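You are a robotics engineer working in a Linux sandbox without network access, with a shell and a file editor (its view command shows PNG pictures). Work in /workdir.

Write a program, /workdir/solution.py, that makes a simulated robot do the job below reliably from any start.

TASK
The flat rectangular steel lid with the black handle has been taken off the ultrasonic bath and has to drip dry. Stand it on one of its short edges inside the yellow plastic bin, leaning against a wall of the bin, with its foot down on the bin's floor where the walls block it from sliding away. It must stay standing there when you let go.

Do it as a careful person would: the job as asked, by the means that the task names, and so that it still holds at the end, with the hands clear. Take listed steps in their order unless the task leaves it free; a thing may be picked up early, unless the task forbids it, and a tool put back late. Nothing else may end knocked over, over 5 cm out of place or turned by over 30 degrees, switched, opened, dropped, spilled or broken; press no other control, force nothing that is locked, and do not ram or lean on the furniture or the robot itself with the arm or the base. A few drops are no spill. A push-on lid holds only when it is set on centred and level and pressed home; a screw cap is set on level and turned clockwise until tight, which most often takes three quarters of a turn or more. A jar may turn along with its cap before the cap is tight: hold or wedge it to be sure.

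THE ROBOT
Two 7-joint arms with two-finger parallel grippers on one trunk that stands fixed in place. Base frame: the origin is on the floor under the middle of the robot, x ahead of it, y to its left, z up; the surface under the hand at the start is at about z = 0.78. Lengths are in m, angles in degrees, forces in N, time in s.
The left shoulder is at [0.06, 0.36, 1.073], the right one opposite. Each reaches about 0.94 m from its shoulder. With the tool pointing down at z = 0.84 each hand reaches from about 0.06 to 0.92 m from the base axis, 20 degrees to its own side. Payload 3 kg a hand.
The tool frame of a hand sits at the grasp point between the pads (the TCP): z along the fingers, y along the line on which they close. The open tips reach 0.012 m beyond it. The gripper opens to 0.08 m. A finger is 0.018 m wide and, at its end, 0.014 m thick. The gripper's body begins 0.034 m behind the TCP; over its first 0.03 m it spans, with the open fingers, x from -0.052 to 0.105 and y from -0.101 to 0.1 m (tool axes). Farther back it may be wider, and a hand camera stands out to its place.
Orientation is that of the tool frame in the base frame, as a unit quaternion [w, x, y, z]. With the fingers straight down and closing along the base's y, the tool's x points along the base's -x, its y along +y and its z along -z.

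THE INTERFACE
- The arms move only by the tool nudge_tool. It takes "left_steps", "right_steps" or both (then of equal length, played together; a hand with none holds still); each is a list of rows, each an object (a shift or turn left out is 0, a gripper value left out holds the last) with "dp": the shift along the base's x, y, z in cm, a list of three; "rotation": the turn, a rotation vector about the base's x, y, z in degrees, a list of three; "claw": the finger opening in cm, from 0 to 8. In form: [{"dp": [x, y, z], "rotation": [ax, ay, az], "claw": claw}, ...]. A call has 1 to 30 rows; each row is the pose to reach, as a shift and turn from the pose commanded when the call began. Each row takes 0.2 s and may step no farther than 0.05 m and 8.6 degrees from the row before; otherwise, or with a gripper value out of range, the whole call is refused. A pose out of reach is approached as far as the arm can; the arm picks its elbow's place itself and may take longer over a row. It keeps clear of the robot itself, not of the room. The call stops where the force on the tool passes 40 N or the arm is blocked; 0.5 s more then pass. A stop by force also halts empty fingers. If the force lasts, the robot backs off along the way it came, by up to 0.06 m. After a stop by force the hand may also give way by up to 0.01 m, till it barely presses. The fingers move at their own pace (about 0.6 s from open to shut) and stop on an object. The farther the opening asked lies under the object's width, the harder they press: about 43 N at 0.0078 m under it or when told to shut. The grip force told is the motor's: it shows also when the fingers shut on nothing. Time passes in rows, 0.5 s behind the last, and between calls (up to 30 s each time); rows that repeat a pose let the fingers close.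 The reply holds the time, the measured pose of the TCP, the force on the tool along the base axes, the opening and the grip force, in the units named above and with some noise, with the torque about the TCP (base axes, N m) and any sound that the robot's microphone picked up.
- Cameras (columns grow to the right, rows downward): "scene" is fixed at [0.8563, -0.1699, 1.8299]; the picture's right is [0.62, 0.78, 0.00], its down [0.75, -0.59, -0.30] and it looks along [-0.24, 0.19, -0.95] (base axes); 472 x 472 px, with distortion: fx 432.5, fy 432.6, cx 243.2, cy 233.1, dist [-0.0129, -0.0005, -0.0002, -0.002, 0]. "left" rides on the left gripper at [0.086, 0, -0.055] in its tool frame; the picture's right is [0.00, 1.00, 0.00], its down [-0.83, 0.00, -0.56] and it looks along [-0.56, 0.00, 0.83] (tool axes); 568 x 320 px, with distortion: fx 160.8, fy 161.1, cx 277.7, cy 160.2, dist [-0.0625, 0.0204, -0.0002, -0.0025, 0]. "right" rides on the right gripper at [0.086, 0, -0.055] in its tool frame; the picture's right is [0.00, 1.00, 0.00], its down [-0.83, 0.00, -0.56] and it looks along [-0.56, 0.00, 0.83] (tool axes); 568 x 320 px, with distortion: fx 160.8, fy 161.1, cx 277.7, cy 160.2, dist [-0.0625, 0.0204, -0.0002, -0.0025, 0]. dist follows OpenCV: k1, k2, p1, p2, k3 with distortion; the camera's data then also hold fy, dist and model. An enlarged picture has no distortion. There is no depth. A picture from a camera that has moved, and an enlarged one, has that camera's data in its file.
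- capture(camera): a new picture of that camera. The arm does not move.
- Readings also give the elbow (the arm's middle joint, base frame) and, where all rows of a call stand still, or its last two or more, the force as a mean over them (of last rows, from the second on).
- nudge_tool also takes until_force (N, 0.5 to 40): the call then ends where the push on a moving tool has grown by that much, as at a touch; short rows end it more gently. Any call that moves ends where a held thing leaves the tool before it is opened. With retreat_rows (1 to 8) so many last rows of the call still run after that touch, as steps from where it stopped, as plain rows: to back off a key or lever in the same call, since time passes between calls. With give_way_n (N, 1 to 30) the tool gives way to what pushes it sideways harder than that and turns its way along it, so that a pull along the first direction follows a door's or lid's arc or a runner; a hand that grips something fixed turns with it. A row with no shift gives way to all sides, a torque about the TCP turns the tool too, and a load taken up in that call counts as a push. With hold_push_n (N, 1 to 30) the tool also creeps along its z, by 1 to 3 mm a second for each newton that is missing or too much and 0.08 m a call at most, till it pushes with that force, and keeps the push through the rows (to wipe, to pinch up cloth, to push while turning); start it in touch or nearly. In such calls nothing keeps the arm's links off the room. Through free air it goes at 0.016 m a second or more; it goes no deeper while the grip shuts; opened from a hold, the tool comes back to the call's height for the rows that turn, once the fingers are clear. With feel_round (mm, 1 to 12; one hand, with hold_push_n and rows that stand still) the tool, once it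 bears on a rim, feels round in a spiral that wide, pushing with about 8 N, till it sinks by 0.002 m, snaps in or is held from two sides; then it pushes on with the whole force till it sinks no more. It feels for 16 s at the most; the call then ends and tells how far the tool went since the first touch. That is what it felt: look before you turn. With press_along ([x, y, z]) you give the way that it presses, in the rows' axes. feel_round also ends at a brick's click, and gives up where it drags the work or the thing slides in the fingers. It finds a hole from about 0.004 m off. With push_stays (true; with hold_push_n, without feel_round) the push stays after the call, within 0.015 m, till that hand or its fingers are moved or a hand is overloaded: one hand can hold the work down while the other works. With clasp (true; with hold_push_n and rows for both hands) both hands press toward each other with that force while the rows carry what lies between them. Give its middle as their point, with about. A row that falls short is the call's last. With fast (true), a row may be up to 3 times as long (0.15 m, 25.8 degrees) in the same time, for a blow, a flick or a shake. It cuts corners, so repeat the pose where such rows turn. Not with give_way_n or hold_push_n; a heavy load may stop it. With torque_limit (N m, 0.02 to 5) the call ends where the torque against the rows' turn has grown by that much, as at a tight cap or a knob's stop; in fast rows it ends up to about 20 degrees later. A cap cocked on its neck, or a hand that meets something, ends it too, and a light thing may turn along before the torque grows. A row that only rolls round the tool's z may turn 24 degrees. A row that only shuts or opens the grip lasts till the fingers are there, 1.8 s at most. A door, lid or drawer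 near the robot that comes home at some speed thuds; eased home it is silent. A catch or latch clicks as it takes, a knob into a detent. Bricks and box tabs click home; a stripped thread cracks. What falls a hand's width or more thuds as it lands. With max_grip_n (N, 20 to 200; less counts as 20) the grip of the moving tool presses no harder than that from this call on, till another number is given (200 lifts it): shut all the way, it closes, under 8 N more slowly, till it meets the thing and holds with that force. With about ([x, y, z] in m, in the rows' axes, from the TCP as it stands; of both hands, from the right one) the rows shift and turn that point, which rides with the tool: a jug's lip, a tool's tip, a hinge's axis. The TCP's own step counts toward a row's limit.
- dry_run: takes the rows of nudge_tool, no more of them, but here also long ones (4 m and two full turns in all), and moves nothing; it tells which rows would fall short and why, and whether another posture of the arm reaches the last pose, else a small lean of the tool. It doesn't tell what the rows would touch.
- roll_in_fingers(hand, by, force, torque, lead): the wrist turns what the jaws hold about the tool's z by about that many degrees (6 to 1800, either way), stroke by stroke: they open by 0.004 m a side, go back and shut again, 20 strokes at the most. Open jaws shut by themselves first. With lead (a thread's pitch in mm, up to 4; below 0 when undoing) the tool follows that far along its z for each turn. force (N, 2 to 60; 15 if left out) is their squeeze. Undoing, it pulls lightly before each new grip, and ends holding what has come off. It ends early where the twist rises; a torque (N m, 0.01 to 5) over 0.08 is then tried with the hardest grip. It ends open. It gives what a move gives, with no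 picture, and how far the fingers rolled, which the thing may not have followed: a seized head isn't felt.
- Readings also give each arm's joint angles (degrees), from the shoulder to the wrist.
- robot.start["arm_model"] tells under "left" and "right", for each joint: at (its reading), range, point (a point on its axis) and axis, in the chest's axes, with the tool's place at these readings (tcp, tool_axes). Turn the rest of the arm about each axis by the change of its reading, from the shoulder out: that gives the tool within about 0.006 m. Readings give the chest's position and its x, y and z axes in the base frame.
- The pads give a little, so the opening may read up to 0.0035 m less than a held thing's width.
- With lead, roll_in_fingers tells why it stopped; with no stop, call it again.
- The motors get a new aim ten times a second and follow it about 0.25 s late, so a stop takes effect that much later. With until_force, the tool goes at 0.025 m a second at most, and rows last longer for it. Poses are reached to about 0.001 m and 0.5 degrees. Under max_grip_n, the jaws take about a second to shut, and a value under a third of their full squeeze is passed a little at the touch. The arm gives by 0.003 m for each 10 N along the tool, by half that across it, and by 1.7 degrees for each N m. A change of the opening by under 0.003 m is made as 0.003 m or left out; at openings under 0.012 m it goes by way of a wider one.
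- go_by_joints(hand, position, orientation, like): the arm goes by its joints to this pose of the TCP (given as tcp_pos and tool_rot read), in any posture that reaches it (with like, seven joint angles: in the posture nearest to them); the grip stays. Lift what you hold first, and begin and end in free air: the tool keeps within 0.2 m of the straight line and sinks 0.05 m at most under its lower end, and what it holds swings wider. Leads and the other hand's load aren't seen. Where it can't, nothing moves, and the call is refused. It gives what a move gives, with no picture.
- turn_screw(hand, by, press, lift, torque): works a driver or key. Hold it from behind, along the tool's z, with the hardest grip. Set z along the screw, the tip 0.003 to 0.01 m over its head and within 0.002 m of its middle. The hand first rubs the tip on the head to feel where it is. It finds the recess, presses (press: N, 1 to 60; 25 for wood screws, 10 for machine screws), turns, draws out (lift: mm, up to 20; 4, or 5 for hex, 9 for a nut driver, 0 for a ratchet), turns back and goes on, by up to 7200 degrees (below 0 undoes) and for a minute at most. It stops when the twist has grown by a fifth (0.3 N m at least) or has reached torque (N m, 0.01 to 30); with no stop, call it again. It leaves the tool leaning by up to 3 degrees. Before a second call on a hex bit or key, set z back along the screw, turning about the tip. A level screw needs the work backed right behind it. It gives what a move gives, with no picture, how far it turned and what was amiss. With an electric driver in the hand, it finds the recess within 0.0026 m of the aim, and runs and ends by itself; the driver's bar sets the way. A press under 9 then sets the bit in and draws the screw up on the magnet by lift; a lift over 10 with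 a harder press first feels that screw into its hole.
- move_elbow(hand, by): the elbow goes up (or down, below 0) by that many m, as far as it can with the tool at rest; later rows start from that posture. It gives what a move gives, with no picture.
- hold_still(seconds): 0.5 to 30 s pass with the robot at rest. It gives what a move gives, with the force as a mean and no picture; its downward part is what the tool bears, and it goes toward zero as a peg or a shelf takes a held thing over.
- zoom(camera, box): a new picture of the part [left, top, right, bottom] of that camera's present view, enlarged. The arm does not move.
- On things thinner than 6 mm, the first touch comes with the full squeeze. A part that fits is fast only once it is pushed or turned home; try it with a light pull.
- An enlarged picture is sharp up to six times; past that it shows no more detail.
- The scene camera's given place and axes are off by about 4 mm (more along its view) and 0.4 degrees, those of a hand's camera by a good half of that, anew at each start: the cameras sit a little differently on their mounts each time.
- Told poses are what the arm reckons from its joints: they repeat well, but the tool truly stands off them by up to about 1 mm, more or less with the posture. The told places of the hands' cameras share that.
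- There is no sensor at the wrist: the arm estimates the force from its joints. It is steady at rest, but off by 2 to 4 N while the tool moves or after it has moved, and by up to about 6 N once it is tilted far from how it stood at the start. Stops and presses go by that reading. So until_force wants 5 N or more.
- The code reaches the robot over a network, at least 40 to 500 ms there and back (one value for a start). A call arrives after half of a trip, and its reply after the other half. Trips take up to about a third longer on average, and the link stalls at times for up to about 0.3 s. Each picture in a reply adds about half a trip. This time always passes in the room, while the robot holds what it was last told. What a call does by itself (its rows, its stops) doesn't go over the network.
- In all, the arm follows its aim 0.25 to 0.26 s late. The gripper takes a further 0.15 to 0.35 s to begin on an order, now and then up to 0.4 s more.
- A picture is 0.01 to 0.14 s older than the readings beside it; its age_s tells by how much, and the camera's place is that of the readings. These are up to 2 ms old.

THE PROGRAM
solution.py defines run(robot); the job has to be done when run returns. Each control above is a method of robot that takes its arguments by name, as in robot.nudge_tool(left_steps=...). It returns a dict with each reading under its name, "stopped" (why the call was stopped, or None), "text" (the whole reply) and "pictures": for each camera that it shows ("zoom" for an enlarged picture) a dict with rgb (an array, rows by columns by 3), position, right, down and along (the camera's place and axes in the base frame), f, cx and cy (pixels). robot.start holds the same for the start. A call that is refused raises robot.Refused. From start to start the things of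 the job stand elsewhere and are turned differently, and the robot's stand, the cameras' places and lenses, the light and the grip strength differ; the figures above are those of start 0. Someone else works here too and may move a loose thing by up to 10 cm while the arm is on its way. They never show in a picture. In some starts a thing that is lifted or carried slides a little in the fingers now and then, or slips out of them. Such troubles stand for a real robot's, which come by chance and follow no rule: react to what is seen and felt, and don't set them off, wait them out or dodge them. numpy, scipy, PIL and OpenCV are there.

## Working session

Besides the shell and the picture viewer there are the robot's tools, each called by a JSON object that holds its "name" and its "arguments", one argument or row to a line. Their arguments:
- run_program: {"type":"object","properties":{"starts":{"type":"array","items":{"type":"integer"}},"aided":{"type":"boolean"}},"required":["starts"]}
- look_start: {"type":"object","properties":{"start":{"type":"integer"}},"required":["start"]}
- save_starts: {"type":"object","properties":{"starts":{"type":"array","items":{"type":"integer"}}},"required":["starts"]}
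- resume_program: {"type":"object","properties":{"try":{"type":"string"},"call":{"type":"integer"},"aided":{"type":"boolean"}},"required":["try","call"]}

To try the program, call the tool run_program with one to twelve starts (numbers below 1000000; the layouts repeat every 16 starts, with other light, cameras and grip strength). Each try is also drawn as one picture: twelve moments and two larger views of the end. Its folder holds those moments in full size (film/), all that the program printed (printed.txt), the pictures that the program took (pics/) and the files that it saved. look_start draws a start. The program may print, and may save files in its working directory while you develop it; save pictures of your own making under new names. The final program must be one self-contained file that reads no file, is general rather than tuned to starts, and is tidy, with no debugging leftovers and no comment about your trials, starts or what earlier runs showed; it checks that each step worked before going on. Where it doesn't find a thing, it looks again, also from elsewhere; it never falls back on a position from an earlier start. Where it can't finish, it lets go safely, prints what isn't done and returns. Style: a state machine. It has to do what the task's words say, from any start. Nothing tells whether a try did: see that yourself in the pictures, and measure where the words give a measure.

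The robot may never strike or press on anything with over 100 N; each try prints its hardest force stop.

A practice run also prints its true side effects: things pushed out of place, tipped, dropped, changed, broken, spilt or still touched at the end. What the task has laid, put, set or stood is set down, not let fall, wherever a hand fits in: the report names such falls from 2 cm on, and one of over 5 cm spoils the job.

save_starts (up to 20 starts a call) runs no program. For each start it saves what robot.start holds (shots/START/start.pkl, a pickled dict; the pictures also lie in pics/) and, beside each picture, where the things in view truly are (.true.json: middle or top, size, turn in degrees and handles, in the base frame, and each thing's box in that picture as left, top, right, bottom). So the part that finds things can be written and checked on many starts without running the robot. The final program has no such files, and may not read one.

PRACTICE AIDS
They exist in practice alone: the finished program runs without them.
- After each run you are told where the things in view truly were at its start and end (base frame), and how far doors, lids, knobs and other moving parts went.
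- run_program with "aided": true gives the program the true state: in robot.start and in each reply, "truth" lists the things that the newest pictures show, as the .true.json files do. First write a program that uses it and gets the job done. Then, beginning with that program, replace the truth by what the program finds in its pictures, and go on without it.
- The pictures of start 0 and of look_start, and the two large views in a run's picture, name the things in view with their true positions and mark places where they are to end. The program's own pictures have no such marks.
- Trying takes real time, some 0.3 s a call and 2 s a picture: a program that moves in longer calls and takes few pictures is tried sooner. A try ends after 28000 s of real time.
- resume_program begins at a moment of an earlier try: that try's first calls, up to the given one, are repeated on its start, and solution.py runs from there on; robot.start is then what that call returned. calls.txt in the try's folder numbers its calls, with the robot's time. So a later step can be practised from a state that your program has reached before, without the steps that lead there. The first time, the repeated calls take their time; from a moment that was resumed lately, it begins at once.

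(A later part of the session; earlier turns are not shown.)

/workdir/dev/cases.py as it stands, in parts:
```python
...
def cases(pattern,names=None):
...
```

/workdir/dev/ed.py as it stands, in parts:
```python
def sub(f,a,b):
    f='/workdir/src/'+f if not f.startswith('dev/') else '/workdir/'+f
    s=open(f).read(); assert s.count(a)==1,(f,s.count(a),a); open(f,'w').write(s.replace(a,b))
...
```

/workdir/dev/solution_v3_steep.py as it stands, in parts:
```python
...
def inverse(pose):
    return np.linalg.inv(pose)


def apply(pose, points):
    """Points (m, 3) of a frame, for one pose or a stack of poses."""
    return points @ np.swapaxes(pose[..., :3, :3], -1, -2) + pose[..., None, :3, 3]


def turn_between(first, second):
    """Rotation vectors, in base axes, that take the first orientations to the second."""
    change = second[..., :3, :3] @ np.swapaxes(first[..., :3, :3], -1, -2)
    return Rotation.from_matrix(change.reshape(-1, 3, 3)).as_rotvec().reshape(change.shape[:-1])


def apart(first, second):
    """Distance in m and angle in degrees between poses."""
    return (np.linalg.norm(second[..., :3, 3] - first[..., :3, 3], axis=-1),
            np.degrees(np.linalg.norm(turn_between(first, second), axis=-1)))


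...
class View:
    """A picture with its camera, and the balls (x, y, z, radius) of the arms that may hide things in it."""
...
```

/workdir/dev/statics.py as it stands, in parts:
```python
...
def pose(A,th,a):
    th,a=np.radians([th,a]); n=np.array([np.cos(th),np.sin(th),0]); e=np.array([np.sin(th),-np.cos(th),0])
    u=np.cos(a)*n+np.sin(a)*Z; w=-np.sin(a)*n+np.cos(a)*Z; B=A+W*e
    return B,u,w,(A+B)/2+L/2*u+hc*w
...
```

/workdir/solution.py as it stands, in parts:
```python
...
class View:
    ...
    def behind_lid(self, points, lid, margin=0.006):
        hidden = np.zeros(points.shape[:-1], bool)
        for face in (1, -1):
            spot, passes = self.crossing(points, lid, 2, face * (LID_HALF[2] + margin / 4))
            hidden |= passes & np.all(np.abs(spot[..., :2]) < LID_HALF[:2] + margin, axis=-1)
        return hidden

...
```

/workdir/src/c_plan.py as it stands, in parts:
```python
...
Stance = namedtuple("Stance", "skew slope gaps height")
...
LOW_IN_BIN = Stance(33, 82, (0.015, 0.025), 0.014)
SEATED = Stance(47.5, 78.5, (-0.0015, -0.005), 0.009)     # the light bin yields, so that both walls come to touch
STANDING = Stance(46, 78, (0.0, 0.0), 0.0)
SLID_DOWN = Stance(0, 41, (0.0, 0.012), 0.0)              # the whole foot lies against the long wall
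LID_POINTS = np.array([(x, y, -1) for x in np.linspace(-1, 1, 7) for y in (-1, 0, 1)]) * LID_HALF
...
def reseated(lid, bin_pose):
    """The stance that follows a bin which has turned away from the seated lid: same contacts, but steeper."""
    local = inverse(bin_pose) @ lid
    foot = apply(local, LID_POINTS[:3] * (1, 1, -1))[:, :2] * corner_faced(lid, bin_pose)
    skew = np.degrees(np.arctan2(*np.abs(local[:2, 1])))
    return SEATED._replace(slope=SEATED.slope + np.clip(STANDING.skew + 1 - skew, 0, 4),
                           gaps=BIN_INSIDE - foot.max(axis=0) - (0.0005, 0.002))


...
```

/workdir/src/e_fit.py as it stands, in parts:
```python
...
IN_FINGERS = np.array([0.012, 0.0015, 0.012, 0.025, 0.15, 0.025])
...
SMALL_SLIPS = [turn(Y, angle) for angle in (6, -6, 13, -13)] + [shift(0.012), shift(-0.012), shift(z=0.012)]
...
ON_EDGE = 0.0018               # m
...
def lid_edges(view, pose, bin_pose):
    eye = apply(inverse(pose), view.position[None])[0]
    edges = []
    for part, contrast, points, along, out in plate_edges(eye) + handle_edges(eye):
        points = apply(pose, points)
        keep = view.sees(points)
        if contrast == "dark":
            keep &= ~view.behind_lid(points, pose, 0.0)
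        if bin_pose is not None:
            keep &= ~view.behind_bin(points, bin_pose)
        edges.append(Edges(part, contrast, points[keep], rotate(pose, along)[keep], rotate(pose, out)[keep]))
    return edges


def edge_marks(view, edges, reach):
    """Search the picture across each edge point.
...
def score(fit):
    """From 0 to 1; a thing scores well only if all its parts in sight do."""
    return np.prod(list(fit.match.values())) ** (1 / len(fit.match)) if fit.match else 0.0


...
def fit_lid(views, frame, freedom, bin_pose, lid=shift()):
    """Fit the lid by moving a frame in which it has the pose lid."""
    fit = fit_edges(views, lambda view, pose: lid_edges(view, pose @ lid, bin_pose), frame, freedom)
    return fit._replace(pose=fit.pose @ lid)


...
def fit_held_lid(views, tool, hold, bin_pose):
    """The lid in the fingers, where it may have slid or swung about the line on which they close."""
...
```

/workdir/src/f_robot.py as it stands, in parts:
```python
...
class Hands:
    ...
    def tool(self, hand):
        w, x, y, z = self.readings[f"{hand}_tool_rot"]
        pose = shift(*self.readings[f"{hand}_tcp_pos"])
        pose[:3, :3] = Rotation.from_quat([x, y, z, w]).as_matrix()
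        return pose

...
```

View /workdir/pics/z.png

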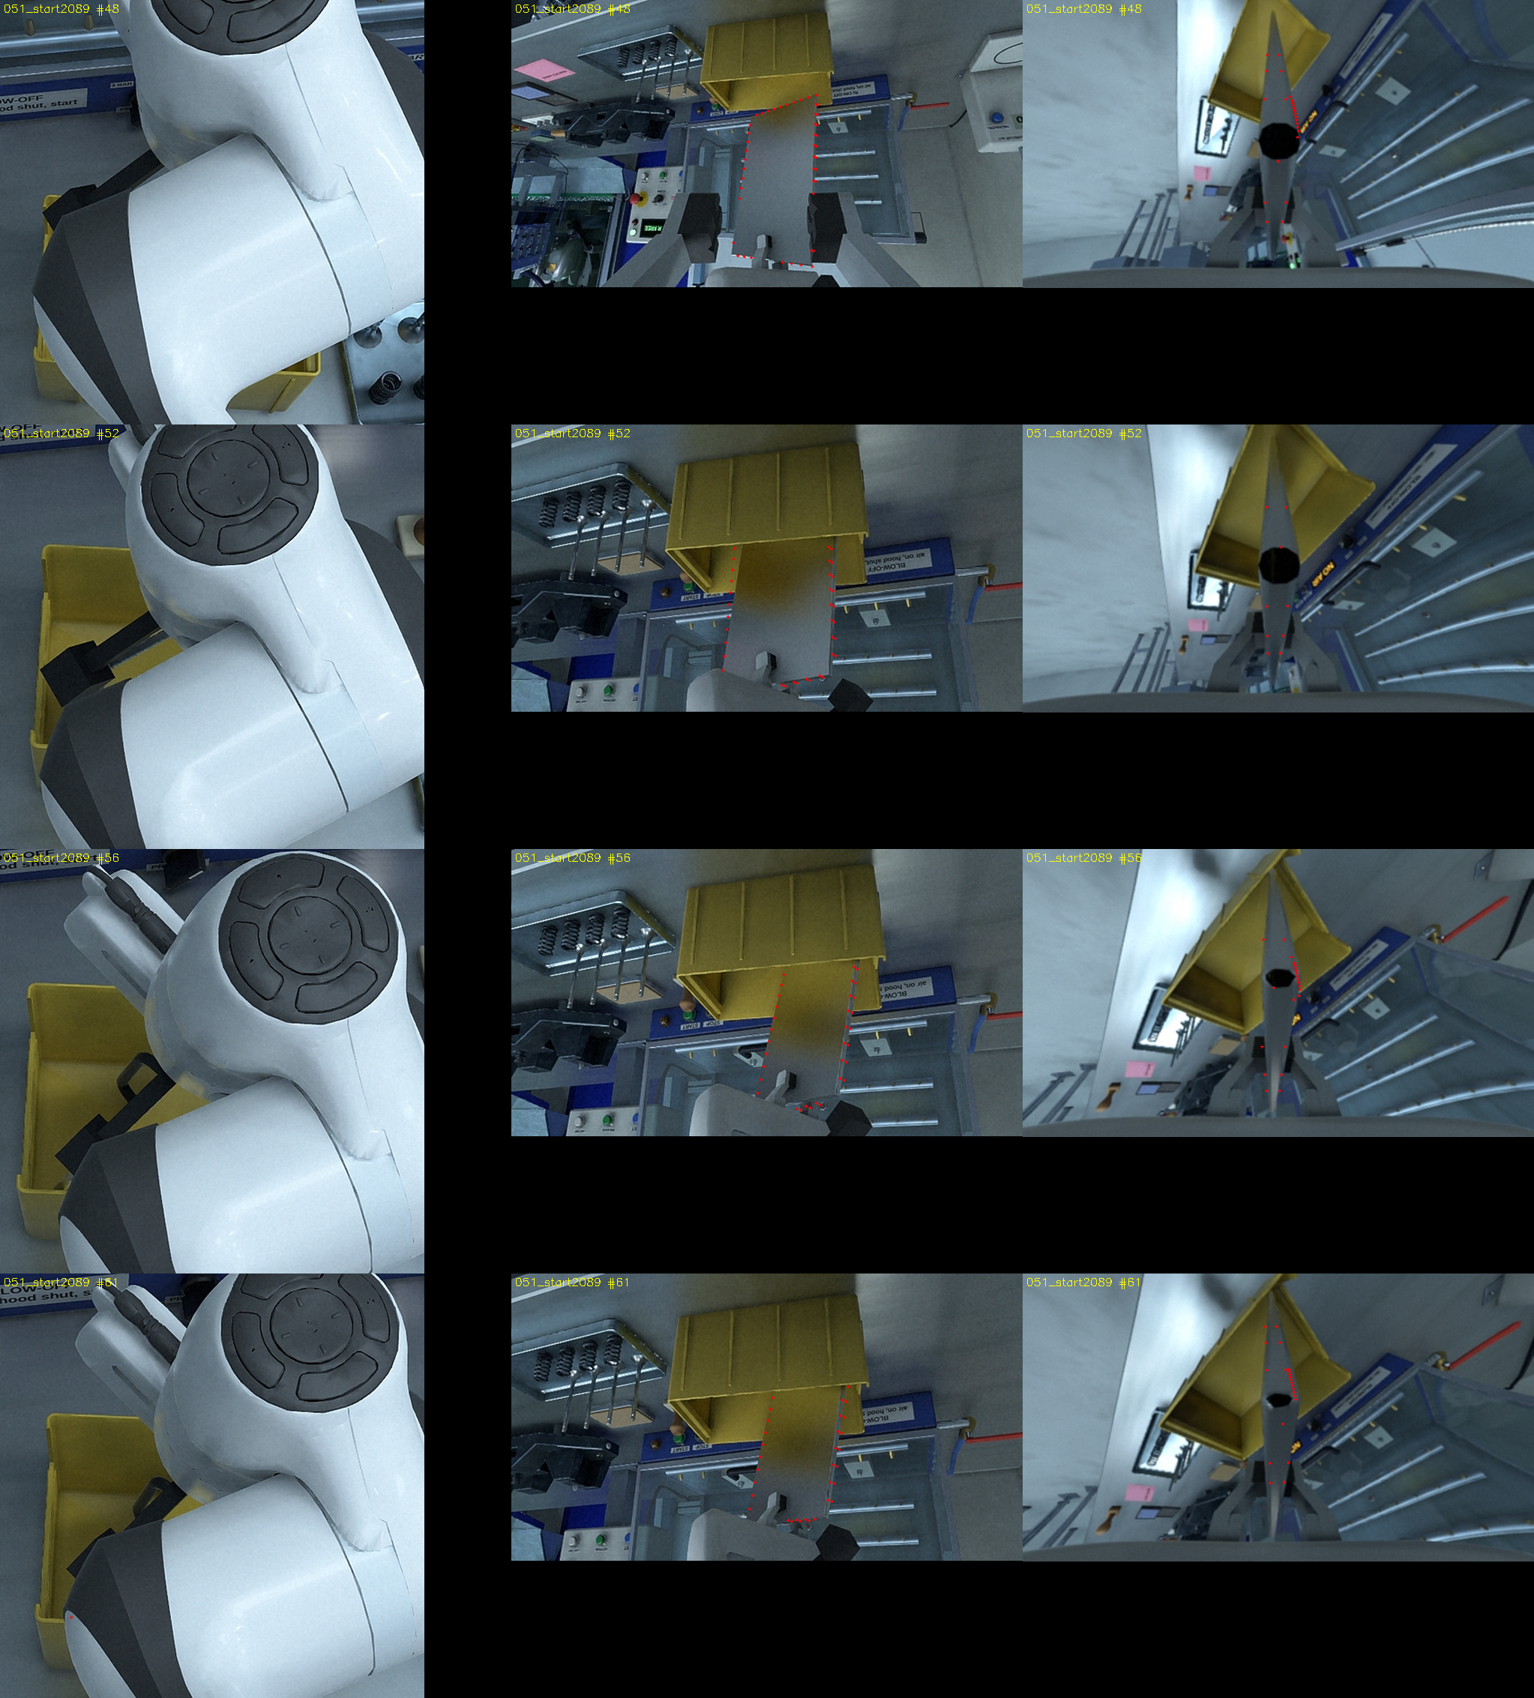

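```bash
cd /workdir; cat src/d_view.py; head -20 dev/t_vis.py; cat > dev/t_2089.py <<'E'
import sys; sys.path.insert(0,'/workdir/dev')
from cases import *
np.set_printoptions(precision=1,suppress=True,linewidth=200)
C=[c for c in cases('051_start2089',['fit_held_lid']) if c['n']>=48]
hold0=inverse(C[0]['pose'])@C[0]['args'][0]
for c in C:
    V=c['V'](); tool,hold,b=c['args']; print('#',c['n'])
    for name,views in (('all',V),('left',V[1:2]),('right',V[2:])):
        for slip in [np.eye(4)]+(SMALL_SLIPS if name=='all' else []):
            f=fit_lid(views,tool@slip,IN_FINGERS,b,inverse(hold0)); d=inverse(tool)@f.pose@hold0
            print('  ',name,f'{score(f):.2f}',1000*d[:3,3],np.degrees(turn_between(np.eye(4),d)),{k[0]:np.round(1000*v).tolist() for k,v in f.offsets.items()})
E
python3 dev/t_2089.py
```

```text
# ---------------------------------------------------------------- pictures

# correction: what to add to a camera's told place; metres, radians: how far it may still be off
Mount = namedtuple("Mount", "correction metres radians")


class View:
    """A picture with its camera, and the balls (x, y, z, radius) of the arms that may hide things in it."""

    def __init__(self, camera, picture, balls, mount):
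        self.camera, self.mount = camera, mount
        self.position = np.array(picture["position"], float) + mount.correction
        self.axes = np.array([picture["right"], picture["down"], picture["along"]], float)
        self.focal = np.array([picture["f"], picture.get("fy", picture["f"])], float)
        self.centre = np.array([picture["cx"], picture["cy"]], float) - 0.5
        self.dist = np.array(picture.get("dist", np.zeros(5)), float)
        self.size = np.array(picture["rgb"].shape[1::-1])
        self.balls = balls[np.linalg.norm(balls[:, :3] - self.position, axis=1) > balls[:, 3] + 0.012]
        rgb = cv2.GaussianBlur(np.asarray(picture["rgb"], np.float32), (0, 0), 0.9)
        self.light = np.log(rgb.mean(axis=2) + 12)
        self.yellow = (np.minimum(rgb[..., 0], 1.15 * rgb[..., 1]) - rgb[..., 2]) / (rgb.max(axis=2) + 20)

    def doubt(self, point):
        """How far off a thing at this point may seem, given how the camera sits on its mount."""
        return np.hypot(self.mount.metres, self.mount.radians * np.linalg.norm(point - self.position))

    def project(self, points):
        local = (points - self.position) @ self.axes.T
        x, y = np.moveaxis(np.clip(local[..., :2] / np.maximum(local[..., 2:], 1e-3), -4, 4), -1, 0)
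        k1, k2, p1, p2, k3 = self.dist
        r2 = x * x + y * y
        gain = 1 + r2 * (k1 + r2 * (k2 + r2 * k3))
        return self.centre + self.focal * np.stack([x * gain + 2 * p1 * x * y + p2 * (r2 + 2 * x * x),
                                                    y * gain + p1 * (r2 + 2 * y * y) + 2 * p2 * x * y], axis=-1)

    def rays(self, pixels):
        flat = (np.reshape(pixels, (-1, 1, 2)) - self.centre) / self.focal
        flat = cv2.undistortPoints(flat, np.eye(3), self.dist).reshape(-1, 2)
        return unit(np.column_stack([flat, np.ones(len(flat))]) @ self.axes)

    def at_height(self, rays, height):
        return self.position + rays * ((height - self.position[2]) / np.minimum(rays[..., 2], -1e-3))[..., None]

    def sample(self, image, pixels):
        return ndimage.map_coordinates(image, [pixels[..., 1], pixels[..., 0]], order=1, mode="nearest")

    def frames(self, points):
        pixels = self.project(points)
        ahead = (points - self.position) @ self.axes[2] > 0.02
        return ahead & np.all((pixels > 3) & (pixels < self.size - 4), axis=-1)

    def sees(self, points):
        """Which points lie in the picture and not behind an arm."""
        rays = points - self.position
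        length = np.linalg.norm(rays, axis=-1, keepdims=True)
        centres = self.balls[:, :3] - self.position
        along = (rays / length) @ centres.T
        hidden = (along > 0) & (along < length) & (dot(centres, centres) - along ** 2 < self.balls[:, 3] ** 2)
        return self.frames(points) & ~hidden.any(axis=-1)

    def crossing(self, points, frame, axis, level):
        """Where the lines of sight to the points pass a plane of the frame, and whether they do."""
        back = inverse(frame)
        ends, eye = apply(back, points), apply(back, self.position[None])[0]
        part = (level - eye[axis]) / (ends[..., axis] - eye[axis] + 1e-12)
        return eye + part[..., None] * (ends - eye), (part > 0) & (part < 1)

    def behind_lid(self, points, lid, margin=0.006):
        hidden = np.zeros(points.shape[:-1], bool)
        for face in (1, -1):
            spot, passes = self.crossing(points, lid, 2, face * (LID_HALF[2] + margin / 4))
            hidden |= passes & np.all(np.abs(spot[..., :2]) < LID_HALF[:2] + margin, axis=-1)
        return hidden

    def behind_bin(self, points, bin_pose):
        hidden = np.zeros(points.shape[:-1], bool)
        for axis, sign in product((0, 1), (1, -1)):
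            spot, passes = self.crossing(points, bin_pose, axis, sign * BIN_RIM_HALF[axis])
            top = BIN_LIP if (axis, sign) == (1, -1) else BIN_HEIGHT
            hidden |= passes & (np.abs(spot[..., 1 - axis]) < BIN_RIM_HALF[1 - axis]) & (spot[..., 2] < top + 0.003)
        return hidden

    def box(self, points):
        """The part of the picture round these points, or None if there is too little of it."""
        pixels = self.project(points)
        low = np.clip(pixels.min(axis=0), 0, self.size).astype(int)
        high = np.clip(pixels.max(axis=0), 0, self.size).astype(int)
        return [*map(int, low), *map(int, high)] if (high - low).min() > 24 else None


class Bench:
    """The bench from above: where its front edge runs, and how far it is to the nearest other thing."""

    CELL = 0.004
    LOW, HIGH = np.array([0.40, -0.70]), np.array([1.20, 0.70])

    def __init__(self, view, bin_pose, lid):
        x, y = np.meshgrid(*map(np.arange, self.LOW, self.HIGH, [self.CELL] * 2), indexing="ij")
        points = np.stack([x, y, np.full(x.shape, BENCH_Z)], axis=-1)
        seen = view.sees(points) & ~view.behind_lid(points, lid)
        seen &= ~view.behind_bin(points, bin_pose)
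        seen &= box_distance(apply(inverse(bin_pose), points)[..., :2], BIN_RIM_HALF) > 0
        seen = ndimage.binary_erosion(seen, iterations=4)
        light = view.sample(view.light, view.project(points))
        step = np.abs(ndimage.gaussian_filter(light, (0.8, 3), order=(1, 0)))
        line = (np.minimum(step, 0.02) * seen).sum(axis=1) / (seen.sum(axis=1) + 30)
        front = x[:, 0] < min(bin_pose[0, 3], lid[0, 3]) - 0.02
        self.edge = x[np.argmax(ndimage.uniform_filter1d(line, 3) * front), 0]
        things = (ndimage.gaussian_gradient_magnitude(light, 1) > 0.09) & seen & (x > self.edge + 0.02)
        things = ndimage.binary_opening(ndimage.binary_closing(things, iterations=3))
        tall = things & (x > self.edge + LOW_DEPTH)
        self.maps = np.stack([ndimage.distance_transform_edt(~marked) * self.CELL if marked.any() else np.ones(x.shape)
                              for marked in (things, tall)], axis=-1)

    def distances(self, points):
        """Level distances to the nearest thing, and to the nearest one that may be tall."""
        cells = np.clip(np.rint((points[..., :2] - self.LOW) / self.CELL).astype(int), 0,
                        np.array(self.maps.shape[:2]) - 1)
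        return np.moveaxis(self.maps[cells[..., 0], cells[..., 1]], -1, 0)

    def gap(self, points):
        anything, tall = self.distances(points)
        return np.minimum(np.hypot(anything, np.maximum(points[..., 2] - LOW_THINGS_Z, 0)), tall)

import sys,time; sys.path.insert(0,'/workdir/dev')
from common import *
exec(source())
from PIL import Image
np.set_printoptions(precision=1,suppress=True,linewidth=200)
def balls_of(arms,J,W=None):
    out=[]
    for h in HANDS:
        j=np.radians(J[h])[None]; f=finger_balls(W[h] if W else 0.03)
        out+=[np.column_stack([arms[h].balls(j)[0],BALL_RADII]),np.column_stack([apply(arms[h].forward(j)[0][0],f[:,:3]),f[:,3]])]
    return np.concatenate(out)
def mk(cam,pic,B): return View(cam,pic,B,Mount(0,0.004,0.007) if cam=='scene' else Mount(0,0.0018,0.005))
def err(P,T,mod=180): return np.round([*(1000*(P[:2,3]-T['centre'][:2])),(heading(P)-T['yaw']+mod/2)%mod-mod/2],1)
def ms(f): return '/'.join(f'{f.match.get(k,-1):.2f}' for k in ('handle','sides','ends'))
if __name__=='__main__':
  for i in map(int,sys.argv[1:]):
    s=start(i); T=truth(i); arms={h:Arm(s,h) for h in HANDS}
    B=balls_of(arms,{h:s[h+'_joint angles'] for h in HANDS},{h:.08 for h in HANDS})
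    out=[i]; V=[mk(c,s['pictures'][c],B) for c in ('scene','right','left')]; t=time.time()
    for v in V:
# 48
   all 0.73 [0.5 0.2 0. ] [-0.3 -0.  -0.3] {'s': [0.0, 0.0, 0.0], 'l': [-0.0, -2.0, -0.0], 'r': [0.0, 1.0, 0.0]}
   all 0.71 [-0.2  0.2  0.2] [-0.2 -0.  -0.3] {'s': [0.0, 0.0, 0.0], 'l': [0.0, -2.0, -1.0], 'r': [0.0, 1.0, 0.0]}
   all 0.73 [ 0.8  0.2 -0.3] [-0.2 -0.1 -0.1] {'s': [0.0, 0.0, 0.0], 'l': [0.0, -2.0, -1.0], 'r': [0.0, 1.0, 0.0]}
   all 0.53 [-1.3 -0.2 -5.8] [0.7 8.6 1.3] {'s': [1.0, 1.0, 0.0], 'l': [-0.0, 1.0, -0.0], 'r': [-1.0, -1.0, 0.0]}
   all 0.55 [-0.7 -0.5 -5.1] [  2.5 -11.3   0.2] {'s': [0.0, 0.0, 0.0], 'l': [-2.0, -0.0, -1.0], 'r': [0.0, -0.0, 0.0]}
   all 0.81 [-0.1  0.1  0.3] [-0.   0.  -0.1] {'s': [0.0, 0.0, 0.0], 'l': [0.0, -1.0, -0.0], 'r': [0.0, 0.0, 0.0]}
   all 0.73 [0.1 0.1 0.3] [-0.3  0.1 -0.2] {'s': [0.0, 0.0, 0.0], 'l': [-0.0, -2.0, -0.0], 'r': [0.0, 1.0, 0.0]}
   all 0.73 [0.6 0.2 0.5] [-0.2  0.  -0.2] {'s': [0.0, 0.0, 0.0], 'l': [-0.0, -2.0, -0.0], 'r': [0.0, 1.0, 0.0]}
   left 0.79 [-2.2  0.1  1. ] [ 0.1  0.2 -0.2] {'l': [1.0, 0.0, 0.0]}
   right 0.46 [ 4.9 -0.  -2.8] [-0.   1.2  0.1] {'r': [0.0, 0.0, 0.0]}
# 52
   all 0.59 [ 0.7 -0.1 -0.2] [-0.7 -0.6  0.1] {'s': [0.0, 0.0, 0.0], 'l': [-1.0, -1.0, -1.0], 'r': [0.0, 0.0, 1.0]}
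   all 0.60 [ 0.6  0.  -0.1] [-0.6 -0.5  0.1] {'s': [0.0, 0.0, 0.0], 'l': [-1.0, -1.0, -1.0], 'r': [0.0, 1.0, 1.0]}
   all 0.58 [ 0.3  0.1 -0.8] [-1.  -1.3  0.2] {'s': [0.0, 0.0, 0.0], 'l': [-1.0, -1.0, -2.0], 'r': [0.0, 0.0, 1.0]}
   all 0.53 [-4.9 -0.1 -5.1] [0.7 8.6 0.5] {'s': [0.0, 0.0, 0.0], 'l': [-1.0, -2.0, 1.0], 'r': [-0.0, 0.0, -0.0]}
   all 0.72 [ 1.7 -0.3 -2.3] [ 0.6 -5.   0.4] {'s': [0.0, 0.0, 0.0], 'l': [-1.0, -0.0, -1.0], 'r': [-0.0, -0.0, 0.0]}
   all 0.58 [ 1.  -0.1 -0.2] [-0.6 -0.3  0.1] {'s': [0.0, 0.0, 0.0], 'l': [-1.0, -2.0, -1.0], 'r': [0.0, 0.0, 1.0]}
   all 0.58 [-1.4  0.2 -0.4] [-1.1 -1.5  0.4] {'s': [0.0, 0.0, 0.0], 'l': [-0.0, -0.0, -2.0], 'r': [0.0, 0.0, 1.0]}
   all 0.60 [0.6 0.  0.3] [-0.6 -0.5  0. ] {'s': [0.0, 0.0, 0.0], 'l': [-1.0, -1.0, -1.0], 'r': [0.0, 1.0, 1.0]}
   left 0.76 [-1.  -0.1  2.7] [0.1 0.4 0.1] {'l': [-0.0, -0.0, -0.0]}
   right 0.48 [ 1.8  0.1 -3.4] [-0.5  0.5 -0. ] {'r': [0.0, 0.0, 0.0]}
# 56
   all 0.34 [-1.1  0.3  3.1] [1.  2.2 0.6] {'s': [2.0, 2.0, 1.0], 'l': [0.0, -3.0, 0.0], 'r': [-1.0, 0.0, -0.0]}
   all 0.65 [-3.8 -0.3 -3.1] [-0.4  2.2  1.1] {'s': [1.0, 1.0, 0.0], 'l': [-1.0, -2.0, 1.0], 'r': [-0.0, 0.0, -0.0]}
   all 0.44 [-3.6 -0.8  4.7] [ 3.1  3.  -0.8] {'s': [-2.0, -3.0, -1.0], 'l': [0.0, 1.0, -0.0], 'r': [-0.0, -0.0, 0.0]}
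   all 0.33 [-3.8 -0.8 -2.8] [-0.3 14.6  1.5] {'s': [0.0, 0.0, 0.0], 'l': [-2.0, -2.0, -0.0], 'r': [-0.0, -0.0, -0.0]}
   all 0.78 [-2.1  0.3 -9. ] [-0.8 -5.4 -0. ] {'s': [0.0, 0.0, 0.0], 'l': [-0.0, -1.0, 1.0], 'r': [-0.0, 0.0, -0.0]}
   all 0.39 [-9.2 -1.   2.1] [-0.1  1.4  1.2] {'s': [2.0, 2.0, 1.0], 'l': [0.0, 2.0, -1.0], 'r': [-2.0, -3.0, -0.0]}
   all 0.46 [-5.2 -1.1  6.5] [ 2.2  3.  -0.3] {'s': [-2.0, -1.0, -1.0], 'l': [0.0, 1.0, 1.0], 'r': [-1.0, -1.0, -1.0]}
   all 0.49 [-1.6 -0.2  3.3] [-0.1  0.5  1. ] {'s': [1.0, 2.0, 0.0], 'l': [-1.0, -2.0, -1.0], 'r': [-0.0, -0.0, 0.0]}
   left 0.68 [-3.5 -0.1  1.3] [0.8 0.7 0.2] {'l': [-0.0, -1.0, -0.0]}
   right 0.36 [ 3.4  0.8 -1.7] [-0.1  0.7 -0.2] {'r': [-0.0, -0.0, -0.0]}
# 61
   all 0.39 [-8.4  0.1  3.6] [ 1.8 -0.5  0. ] {'s': [0.0, 0.0, 0.0], 'l': [1.0, 3.0, -1.0], 'r': [-0.0, -1.0, 0.0]}
   all 0.69 [ 1.5 -0.2  3.2] [1.1 2.9 0.5] {'s': [1.0, 3.0, 0.0], 'l': [-1.0, -3.0, -1.0], 'r': [-0.0, -0.0, 0.0]}
   all 0.57 [-6.9  0.2  2. ] [ 0.9 -2.   0.4] {'s': [0.0, 0.0, 0.0], 'l': [1.0, 2.0, -1.0], 'r': [-0.0, -1.0, 0.0]}
   all 0.37 [-3.8 -0.2 -4.9] [-0.8 12.   0.3] {'s': [0.0, 0.0, 0.0], 'l': [-2.0, -2.0, -0.0], 'r': [1.0, 1.0, 0.0]}
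   all 0.83 [-0.3  0.2 -0.8] [-0.2 -3.6  0.1] {'s': [0.0, 0.0, 0.0], 'l': [-1.0, -2.0, -1.0], 'r': [-0.0, 0.0, 0.0]}
   all 0.41 [-8.4 -0.5  3.6] [ 0.3 -2.8  0.5] {'s': [2.0, 2.0, 1.0], 'l': [1.0, 3.0, 0.0], 'r': [-1.0, -3.0, -0.0]}
   all 0.53 [-5.   0.4 -7. ] [-0.6 -3.6  0.6] {'s': [2.0, 2.0, 1.0], 'l': [-0.0, -1.0, 1.0], 'r': [-0.0, -0.0, -0.0]}
   all 0.54 [-7.4  0.   7.5] [1.9 1.9 0. ] {'s': [1.0, 1.0, 0.0], 'l': [1.0, 1.0, 0.0], 'r': [-0.0, -1.0, 0.0]}
   left 0.79 [-2.3 -0.   1.5] [ 0.1 -2.7  0.1] {'l': [-0.0, -0.0, -0.0]}
   right 0.37 [ 2.   0.9 -1.6] [-0.2  0.7 -0.2] {'r': [-0.0, -0.0, -0.0]}
```

```bash
cd /workdir; cat > dev/t_jumps.py <<'E'
import re,glob,sys,numpy as np
n=0
for d in sorted(sum([glob.glob('/workdir/runs/'+a) for a in sys.argv[1:]],[])):
    try: t=open(d+'/out.txt').read()
    except Exception: continue
    st=None; row=[]; big=False
    for l in t.split('\n'):
        if l.startswith('STATE'): st=l.split()[1]
        m=re.search(r'#(\d+) fit_held_lid \w+ ([\d.]+) (\S+) .*slid \[([^\]]*)\] \[([^\]]*)\]',l)
        if m:
            a=np.array(m[4].split(),float); r=np.array(m[5].split(),float); n+=1
            f=np.hypot(a[0],a[2])>6 or abs(r[1])>2.5
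            row.append(f"{st[:3]}#{m[1]}:{m[2]}/{m[3].count('/')+1}"+(f"[{a[0]:.0f},{a[2]:.0f},{r[1]:.0f}deg]" if f else '')); big|=f and st not in('hand_over',)
    if big: print(d[14:],*row)
print(n)
E
python3 dev/t_jumps.py '02[789]_*' '03*' '051_*'
```

```text
027_start72 han#40:0.79/3 han#44:0.82/3 low#59:0.83/3[2,2,-27deg] low#75:0.86/3 low#79:0.85/3 low#83:0.87/3 tou#88:0.85/3
027_start75 han#25:0.76/3 han#29:0.77/3 low#44:0.83/3[-3,6,1deg] low#48:0.81/3 low#52:0.81/3 tou#57:0.82/3
030_start101 han#25:0.75/3 han#29:0.77/3 low#44:0.79/3[-0,10,-0deg] low#48:0.75/3 low#52:0.76/3 tou#57:0.87/3
030_start107 han#25:0.76/3 han#29:0.74/3 low#44:0.77/3[2,6,-1deg] low#48:0.80/3 low#52:0.78/3 tou#57:0.83/3
032_start120 han#45:0.87/3 han#49:0.82/3 low#64:0.84/3 low#68:0.88/3 low#72:0.85/3[-3,1,-4deg] tou#77:0.88/3
051_start2089 han#25:0.78/3 han#29:0.83/3 low#44:0.77/2[-6,-1,1deg] low#48:0.81/2 sea#52:0.72/2[2,-2,-5deg] sea#56:0.78/2 set#61:0.73/2[0,12,8deg]
051_start2090 han#40:0.81/3 han#44:0.82/3 low#59:0.78/3 low#63:0.78/3 sea#67:0.80/3[-6,-2,0deg] sea#71:0.76/3 set#76:0.73/3
375
```

```bash
cd /workdir; cat > dev/t_2089b.py <<'E'
import sys; sys.path.insert(0,'/workdir/dev')
from cases import *
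np.set_printoptions(precision=1,suppress=True,linewidth=200)
C=[c for c in cases('051_start2089',['fit_held_lid']) if c['n']>=48]
hold0=inverse(C[0]['pose'])@C[0]['args'][0]
for c in C:
    V=c['V'](); tool,hold,b=c['args']; print('#',c['n'])
    left=fit_lid(V[1:2],tool,IN_FINGERS,b,inverse(hold0)).pose
    for tag,P in (('left',left),('got',c['pose'])):
        out=[]
        for v in V:
            for e in lid_edges(v,P,b):
                if len(e.points):
                    o,s,px=edge_marks(v,e,.005); near=np.abs(o)<ON_EDGE+.7*px[:,None]
                    out.append(f'{v.camera[0]}:{e.part}/{e.contrast[0]} {len(e.points)}x{(s*near).max(1).mean():.2f}')
        print('  ',tag,*out)
E
python3 dev/t_2089b.py
```

```text
# 48
   left l:sides/a 29x0.84 l:ends/a 17x0.96 r:sides/a 6x0.67 r:ends/a 4x0.75 r:handle/d 27x0.31
   got l:sides/a 29x0.82 l:ends/a 17x0.94 r:sides/a 6x0.82 r:ends/a 5x0.96 r:handle/d 13x0.60
# 52
   left l:sides/a 26x0.83 l:ends/a 7x0.89 r:sides/a 6x0.83 r:ends/a 5x0.97 r:handle/d 14x0.22
   got l:sides/a 27x0.67 l:ends/a 8x0.87 r:sides/a 2x0.99 r:ends/a 7x0.98
# 56
   left s:sides/a 7x0.59 s:ends/a 1x0.31 l:sides/a 31x0.80 l:ends/a 7x0.76 r:sides/a 7x0.97 r:ends/a 3x0.86 r:handle/d 13x0.00
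   got l:sides/a 27x0.85 l:ends/a 6x0.80 r:sides/a 2x0.89 r:ends/a 7x0.86 r:handle/d 13x0.15
# 61
   left s:sides/a 2x0.55 l:sides/a 27x0.90 l:ends/a 7x0.99 r:sides/a 4x0.74 r:ends/a 7x0.97 r:handle/d 13x0.06
   got s:sides/a 1x0.15 l:sides/a 25x0.75 l:ends/a 7x0.85 r:sides/a 6x0.81 r:ends/a 5x0.90 r:handle/d 11x0.00
```

```bash
cd /workdir; cat > dev/t_margin.py <<'E'
import sys; sys.path.insert(0,'/workdir/dev')
import cases as M
from cases import *
np.set_printoptions(precision=1,suppress=True,linewidth=200)
f0=View.behind_lid; MARGIN=[0]
View.behind_lid=lambda s,p,l,margin=0.006: f0(s,p,l,margin or MARGIN[0])
res={m:[] for m in (0,.003,.006)}
for pat in sys.argv[1:]:
  last={}; run=None
  for c in cases(pat,['fit_held_lid']):
    V=c['V'](); tool,hold,b=c['args']
    if c['run']!=run or apart(hold,prev)[0]>.02: last={m:hold for m in res}
    run=c['run']; prev=inverse(c['pose'])@tool; row=[]; odd=False
    for m in res:
        MARGIN[0]=m; f=fit_held_lid(V,tool,last[m],b); d=inverse(tool)@f.pose@last[m]; last[m]=inverse(f.pose)@tool
        foot=np.linalg.norm(apply(tool@inverse(inverse(d)@np.eye(4))@inverse(tool)@f.pose,LID_POINTS[1:2])-apply(f.pose,LID_POINTS[1:2]))
        res[m].append((score(f),foot)); odd|=foot>.012
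        row.append(f'{score(f):.2f}/{len(f.match)} {1000*foot:.0f}mm')
    if odd: print(run,c['n'],*row,sep=' | ',flush=True)
for m,r in res.items():
    r=np.array(r); print(m,len(r),'score',np.percentile(100*r[:,0],[0,5,50]),'foot jump',np.percentile(1000*r[:,1],[50,75,90,97]))
E
(timeout 570 python3 dev/t_margin.py '051_*' '032_*' > /tmp/m1 2>&1 &  timeout 570 python3 dev/t_margin.py '030_*' '02[78]_*' > /tmp/m2 2>&1; wait); cat /tmp/m1 /tmp/m2
```

```text
051_start2089 | 52 | 0.72/2 19mm | 0.81/2 2mm | 0.82/2 2mm
051_start2089 | 61 | 0.73/2 34mm | 0.83/2 11mm | 0.83/2 6mm
032_start120 | 72 | 0.85/3 19mm | 0.85/3 19mm | 0.86/3 19mm
0 144 score [71.6 76.  82.1] foot jump [2.1 3.2 4.6 8.3]
0.003 144 score [70.3 76.2 82.3] foot jump [2.2 3.2 4.6 6.7]
0.006 144 score [64.4 77.2 82.4] foot jump [2.1 3.3 4.4 6.4]
027_start72 | 59 | 0.83/3 114mm | 0.82/3 112mm | 0.80/3 113mm
027_start77 | 151 | 0.66/3 42mm | 0.79/3 59mm | 0.67/3 43mm
027_start77 | 155 | 0.82/3 16mm | 0.83/3 1mm | 0.83/3 16mm
027_start79 | 40 | 0.83/3 21mm | 0.82/3 21mm | 0.82/3 22mm
028_start78 | 25 | 0.86/3 18mm | 0.86/3 18mm | 0.87/3 18mm
0 171 score [65.7 76.2 81.5] foot jump [ 1.9  3.2  5.4 10.3]
0.003 171 score [73.  75.9 81.8] foot jump [ 2.   3.2  5.9 10.3]
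0.006 171 score [66.5 76.3 81.5] foot jump [ 2.1  3.1  6.3 10.6]
```

```bash
cd /workdir; python3 - <<'E'
import sys; sys.path.insert(0,'dev')
from ed import *
sub('e_fit.py','view.behind_lid(points, pose, 0.0)','view.behind_lid(points, pose, 0.003)')
sub('c_plan.py','SEATED = Stance(47.5, 78.5, (-0.0015, -0.005), 0.009)     #','SEATED = Stance(47.5, 79, (-0.0015, -0.005), 0.009)       #')
sub('c_plan.py','STANDING = Stance(46, 78, (0.0, 0.0), 0.0)','STANDING = Stance(46, 79, (0.0, 0.0), 0.0)')
sub('c_plan.py','np.clip(STANDING.skew + 1 - skew, 0, 4)','np.clip(SEATED.skew - skew, 0, 4)')
sub('c_plan.py','"""The stance that follows a bin which has turned away from the seated lid: same contacts, but steeper."""','"""The stance that keeps the foot on the walls, and is steeper by as much as the bin has turned away."""')
E
cat src/*.py > solution.py; python3 dev/unused.py solution.py; awk 'length>120' solution.py; cat src/*.py dev/harness.py > solution.py; sed -n '/def lower/,/def check/p' src/g_job.py
```

```text
unused global run
blank lines before section 2 ------------------------ poses
blank lines before section 2 ------------------------- arms
blank lines before section 2 --------------------- planning
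blank lines before section 2 --------------------- pictures
blank lines before section 2 -- finding the bin and the lid
blank lines before section 2 --- the robot's hands and eyes
blank lines before section 2 ---------------------- the job
    def lower(self):
        """Bring the foot down into the bin, clear of its walls."""
        for stance in (OVER_BIN, LOW_IN_BIN):
            self.measure_over_bin()
            self.bring_to(stance, CAREFUL)
        return self.seat

    def seat(self):
        """Bring the foot against both walls, and follow the bin as it yields."""
        self.measure_over_bin()
        self.seatings.append(self.bin)
        self.bring_to(SEATED, GENTLE)
        self.measure_over_bin()
        self.bring_to(reseated(self.held_lid(), self.bin), GENTLE)
        return self.set_down

    def set_down(self):
        """Feel for the bin's floor."""
        goal = shift(z=-SEATED.height - 0.014) @ self.hands.tool(self.holder)
        in_the_air = self.hands.upward_force(self.holder)
        self.hands.drive(self.holder, goal, FEELING, until_force=TOUCH)
        touched = self.hands.readings["stopped"] or self.hands.upward_force(self.holder) > in_the_air + TOUCH / 2
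        self.measure_over_bin()
        if not (touched and stands_in_bin(self.held_lid(), self.bin)):
            raise Trouble("the lid's foot is not on the bin's floor")
        return self.loosen

    def loosen(self):
        """Open the fingers little by little, and see whether the lid settles on the wall or tips on to a finger."""
        self.lid = self.held_lid()
        for opening in (*EASING_OPENINGS, PLATE_OPENING):
            self.hands.fingers(self.holder, opening)
        self.hands.wait(1)
        fit = fit_standing_lid(self.eyes.close_ups(round_lid(self.lid)), [self.lid], self.bin)
        if score(fit) < SURE_LID:
            return self.release
        self.lid = fit.pose
        off_middle = abs((inverse(self.lid) @ self.hands.tool(self.holder))[2, 3])
        tipping = PLATE_OPENING / 2 - off_middle - LID_HALF[2] < FINGER_GAP
        return self.take_up if tipping and self.may_seat() else self.release

    def take_up(self):
        """Pinch the tipping lid again and draw it off the floor and the walls."""
        print("The lid does not rest on the wall; it is seated again.")
        for opening in reversed(EASING_OPENINGS[1:]):
            self.hands.fingers(self.holder, opening)
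        self.take(self.holder, self.hold)
        self.bear(shift(z=SEATED.height) @ self.held_lid(), GENTLE)
        self.measure_over_bin()
        self.bring_to(LOW_IN_BIN, GENTLE)
        return self.seat

    def release(self):
        self.hands.go_home(OTHER[self.holder])
        self.leave()
        return self.check

    def check(self):
```

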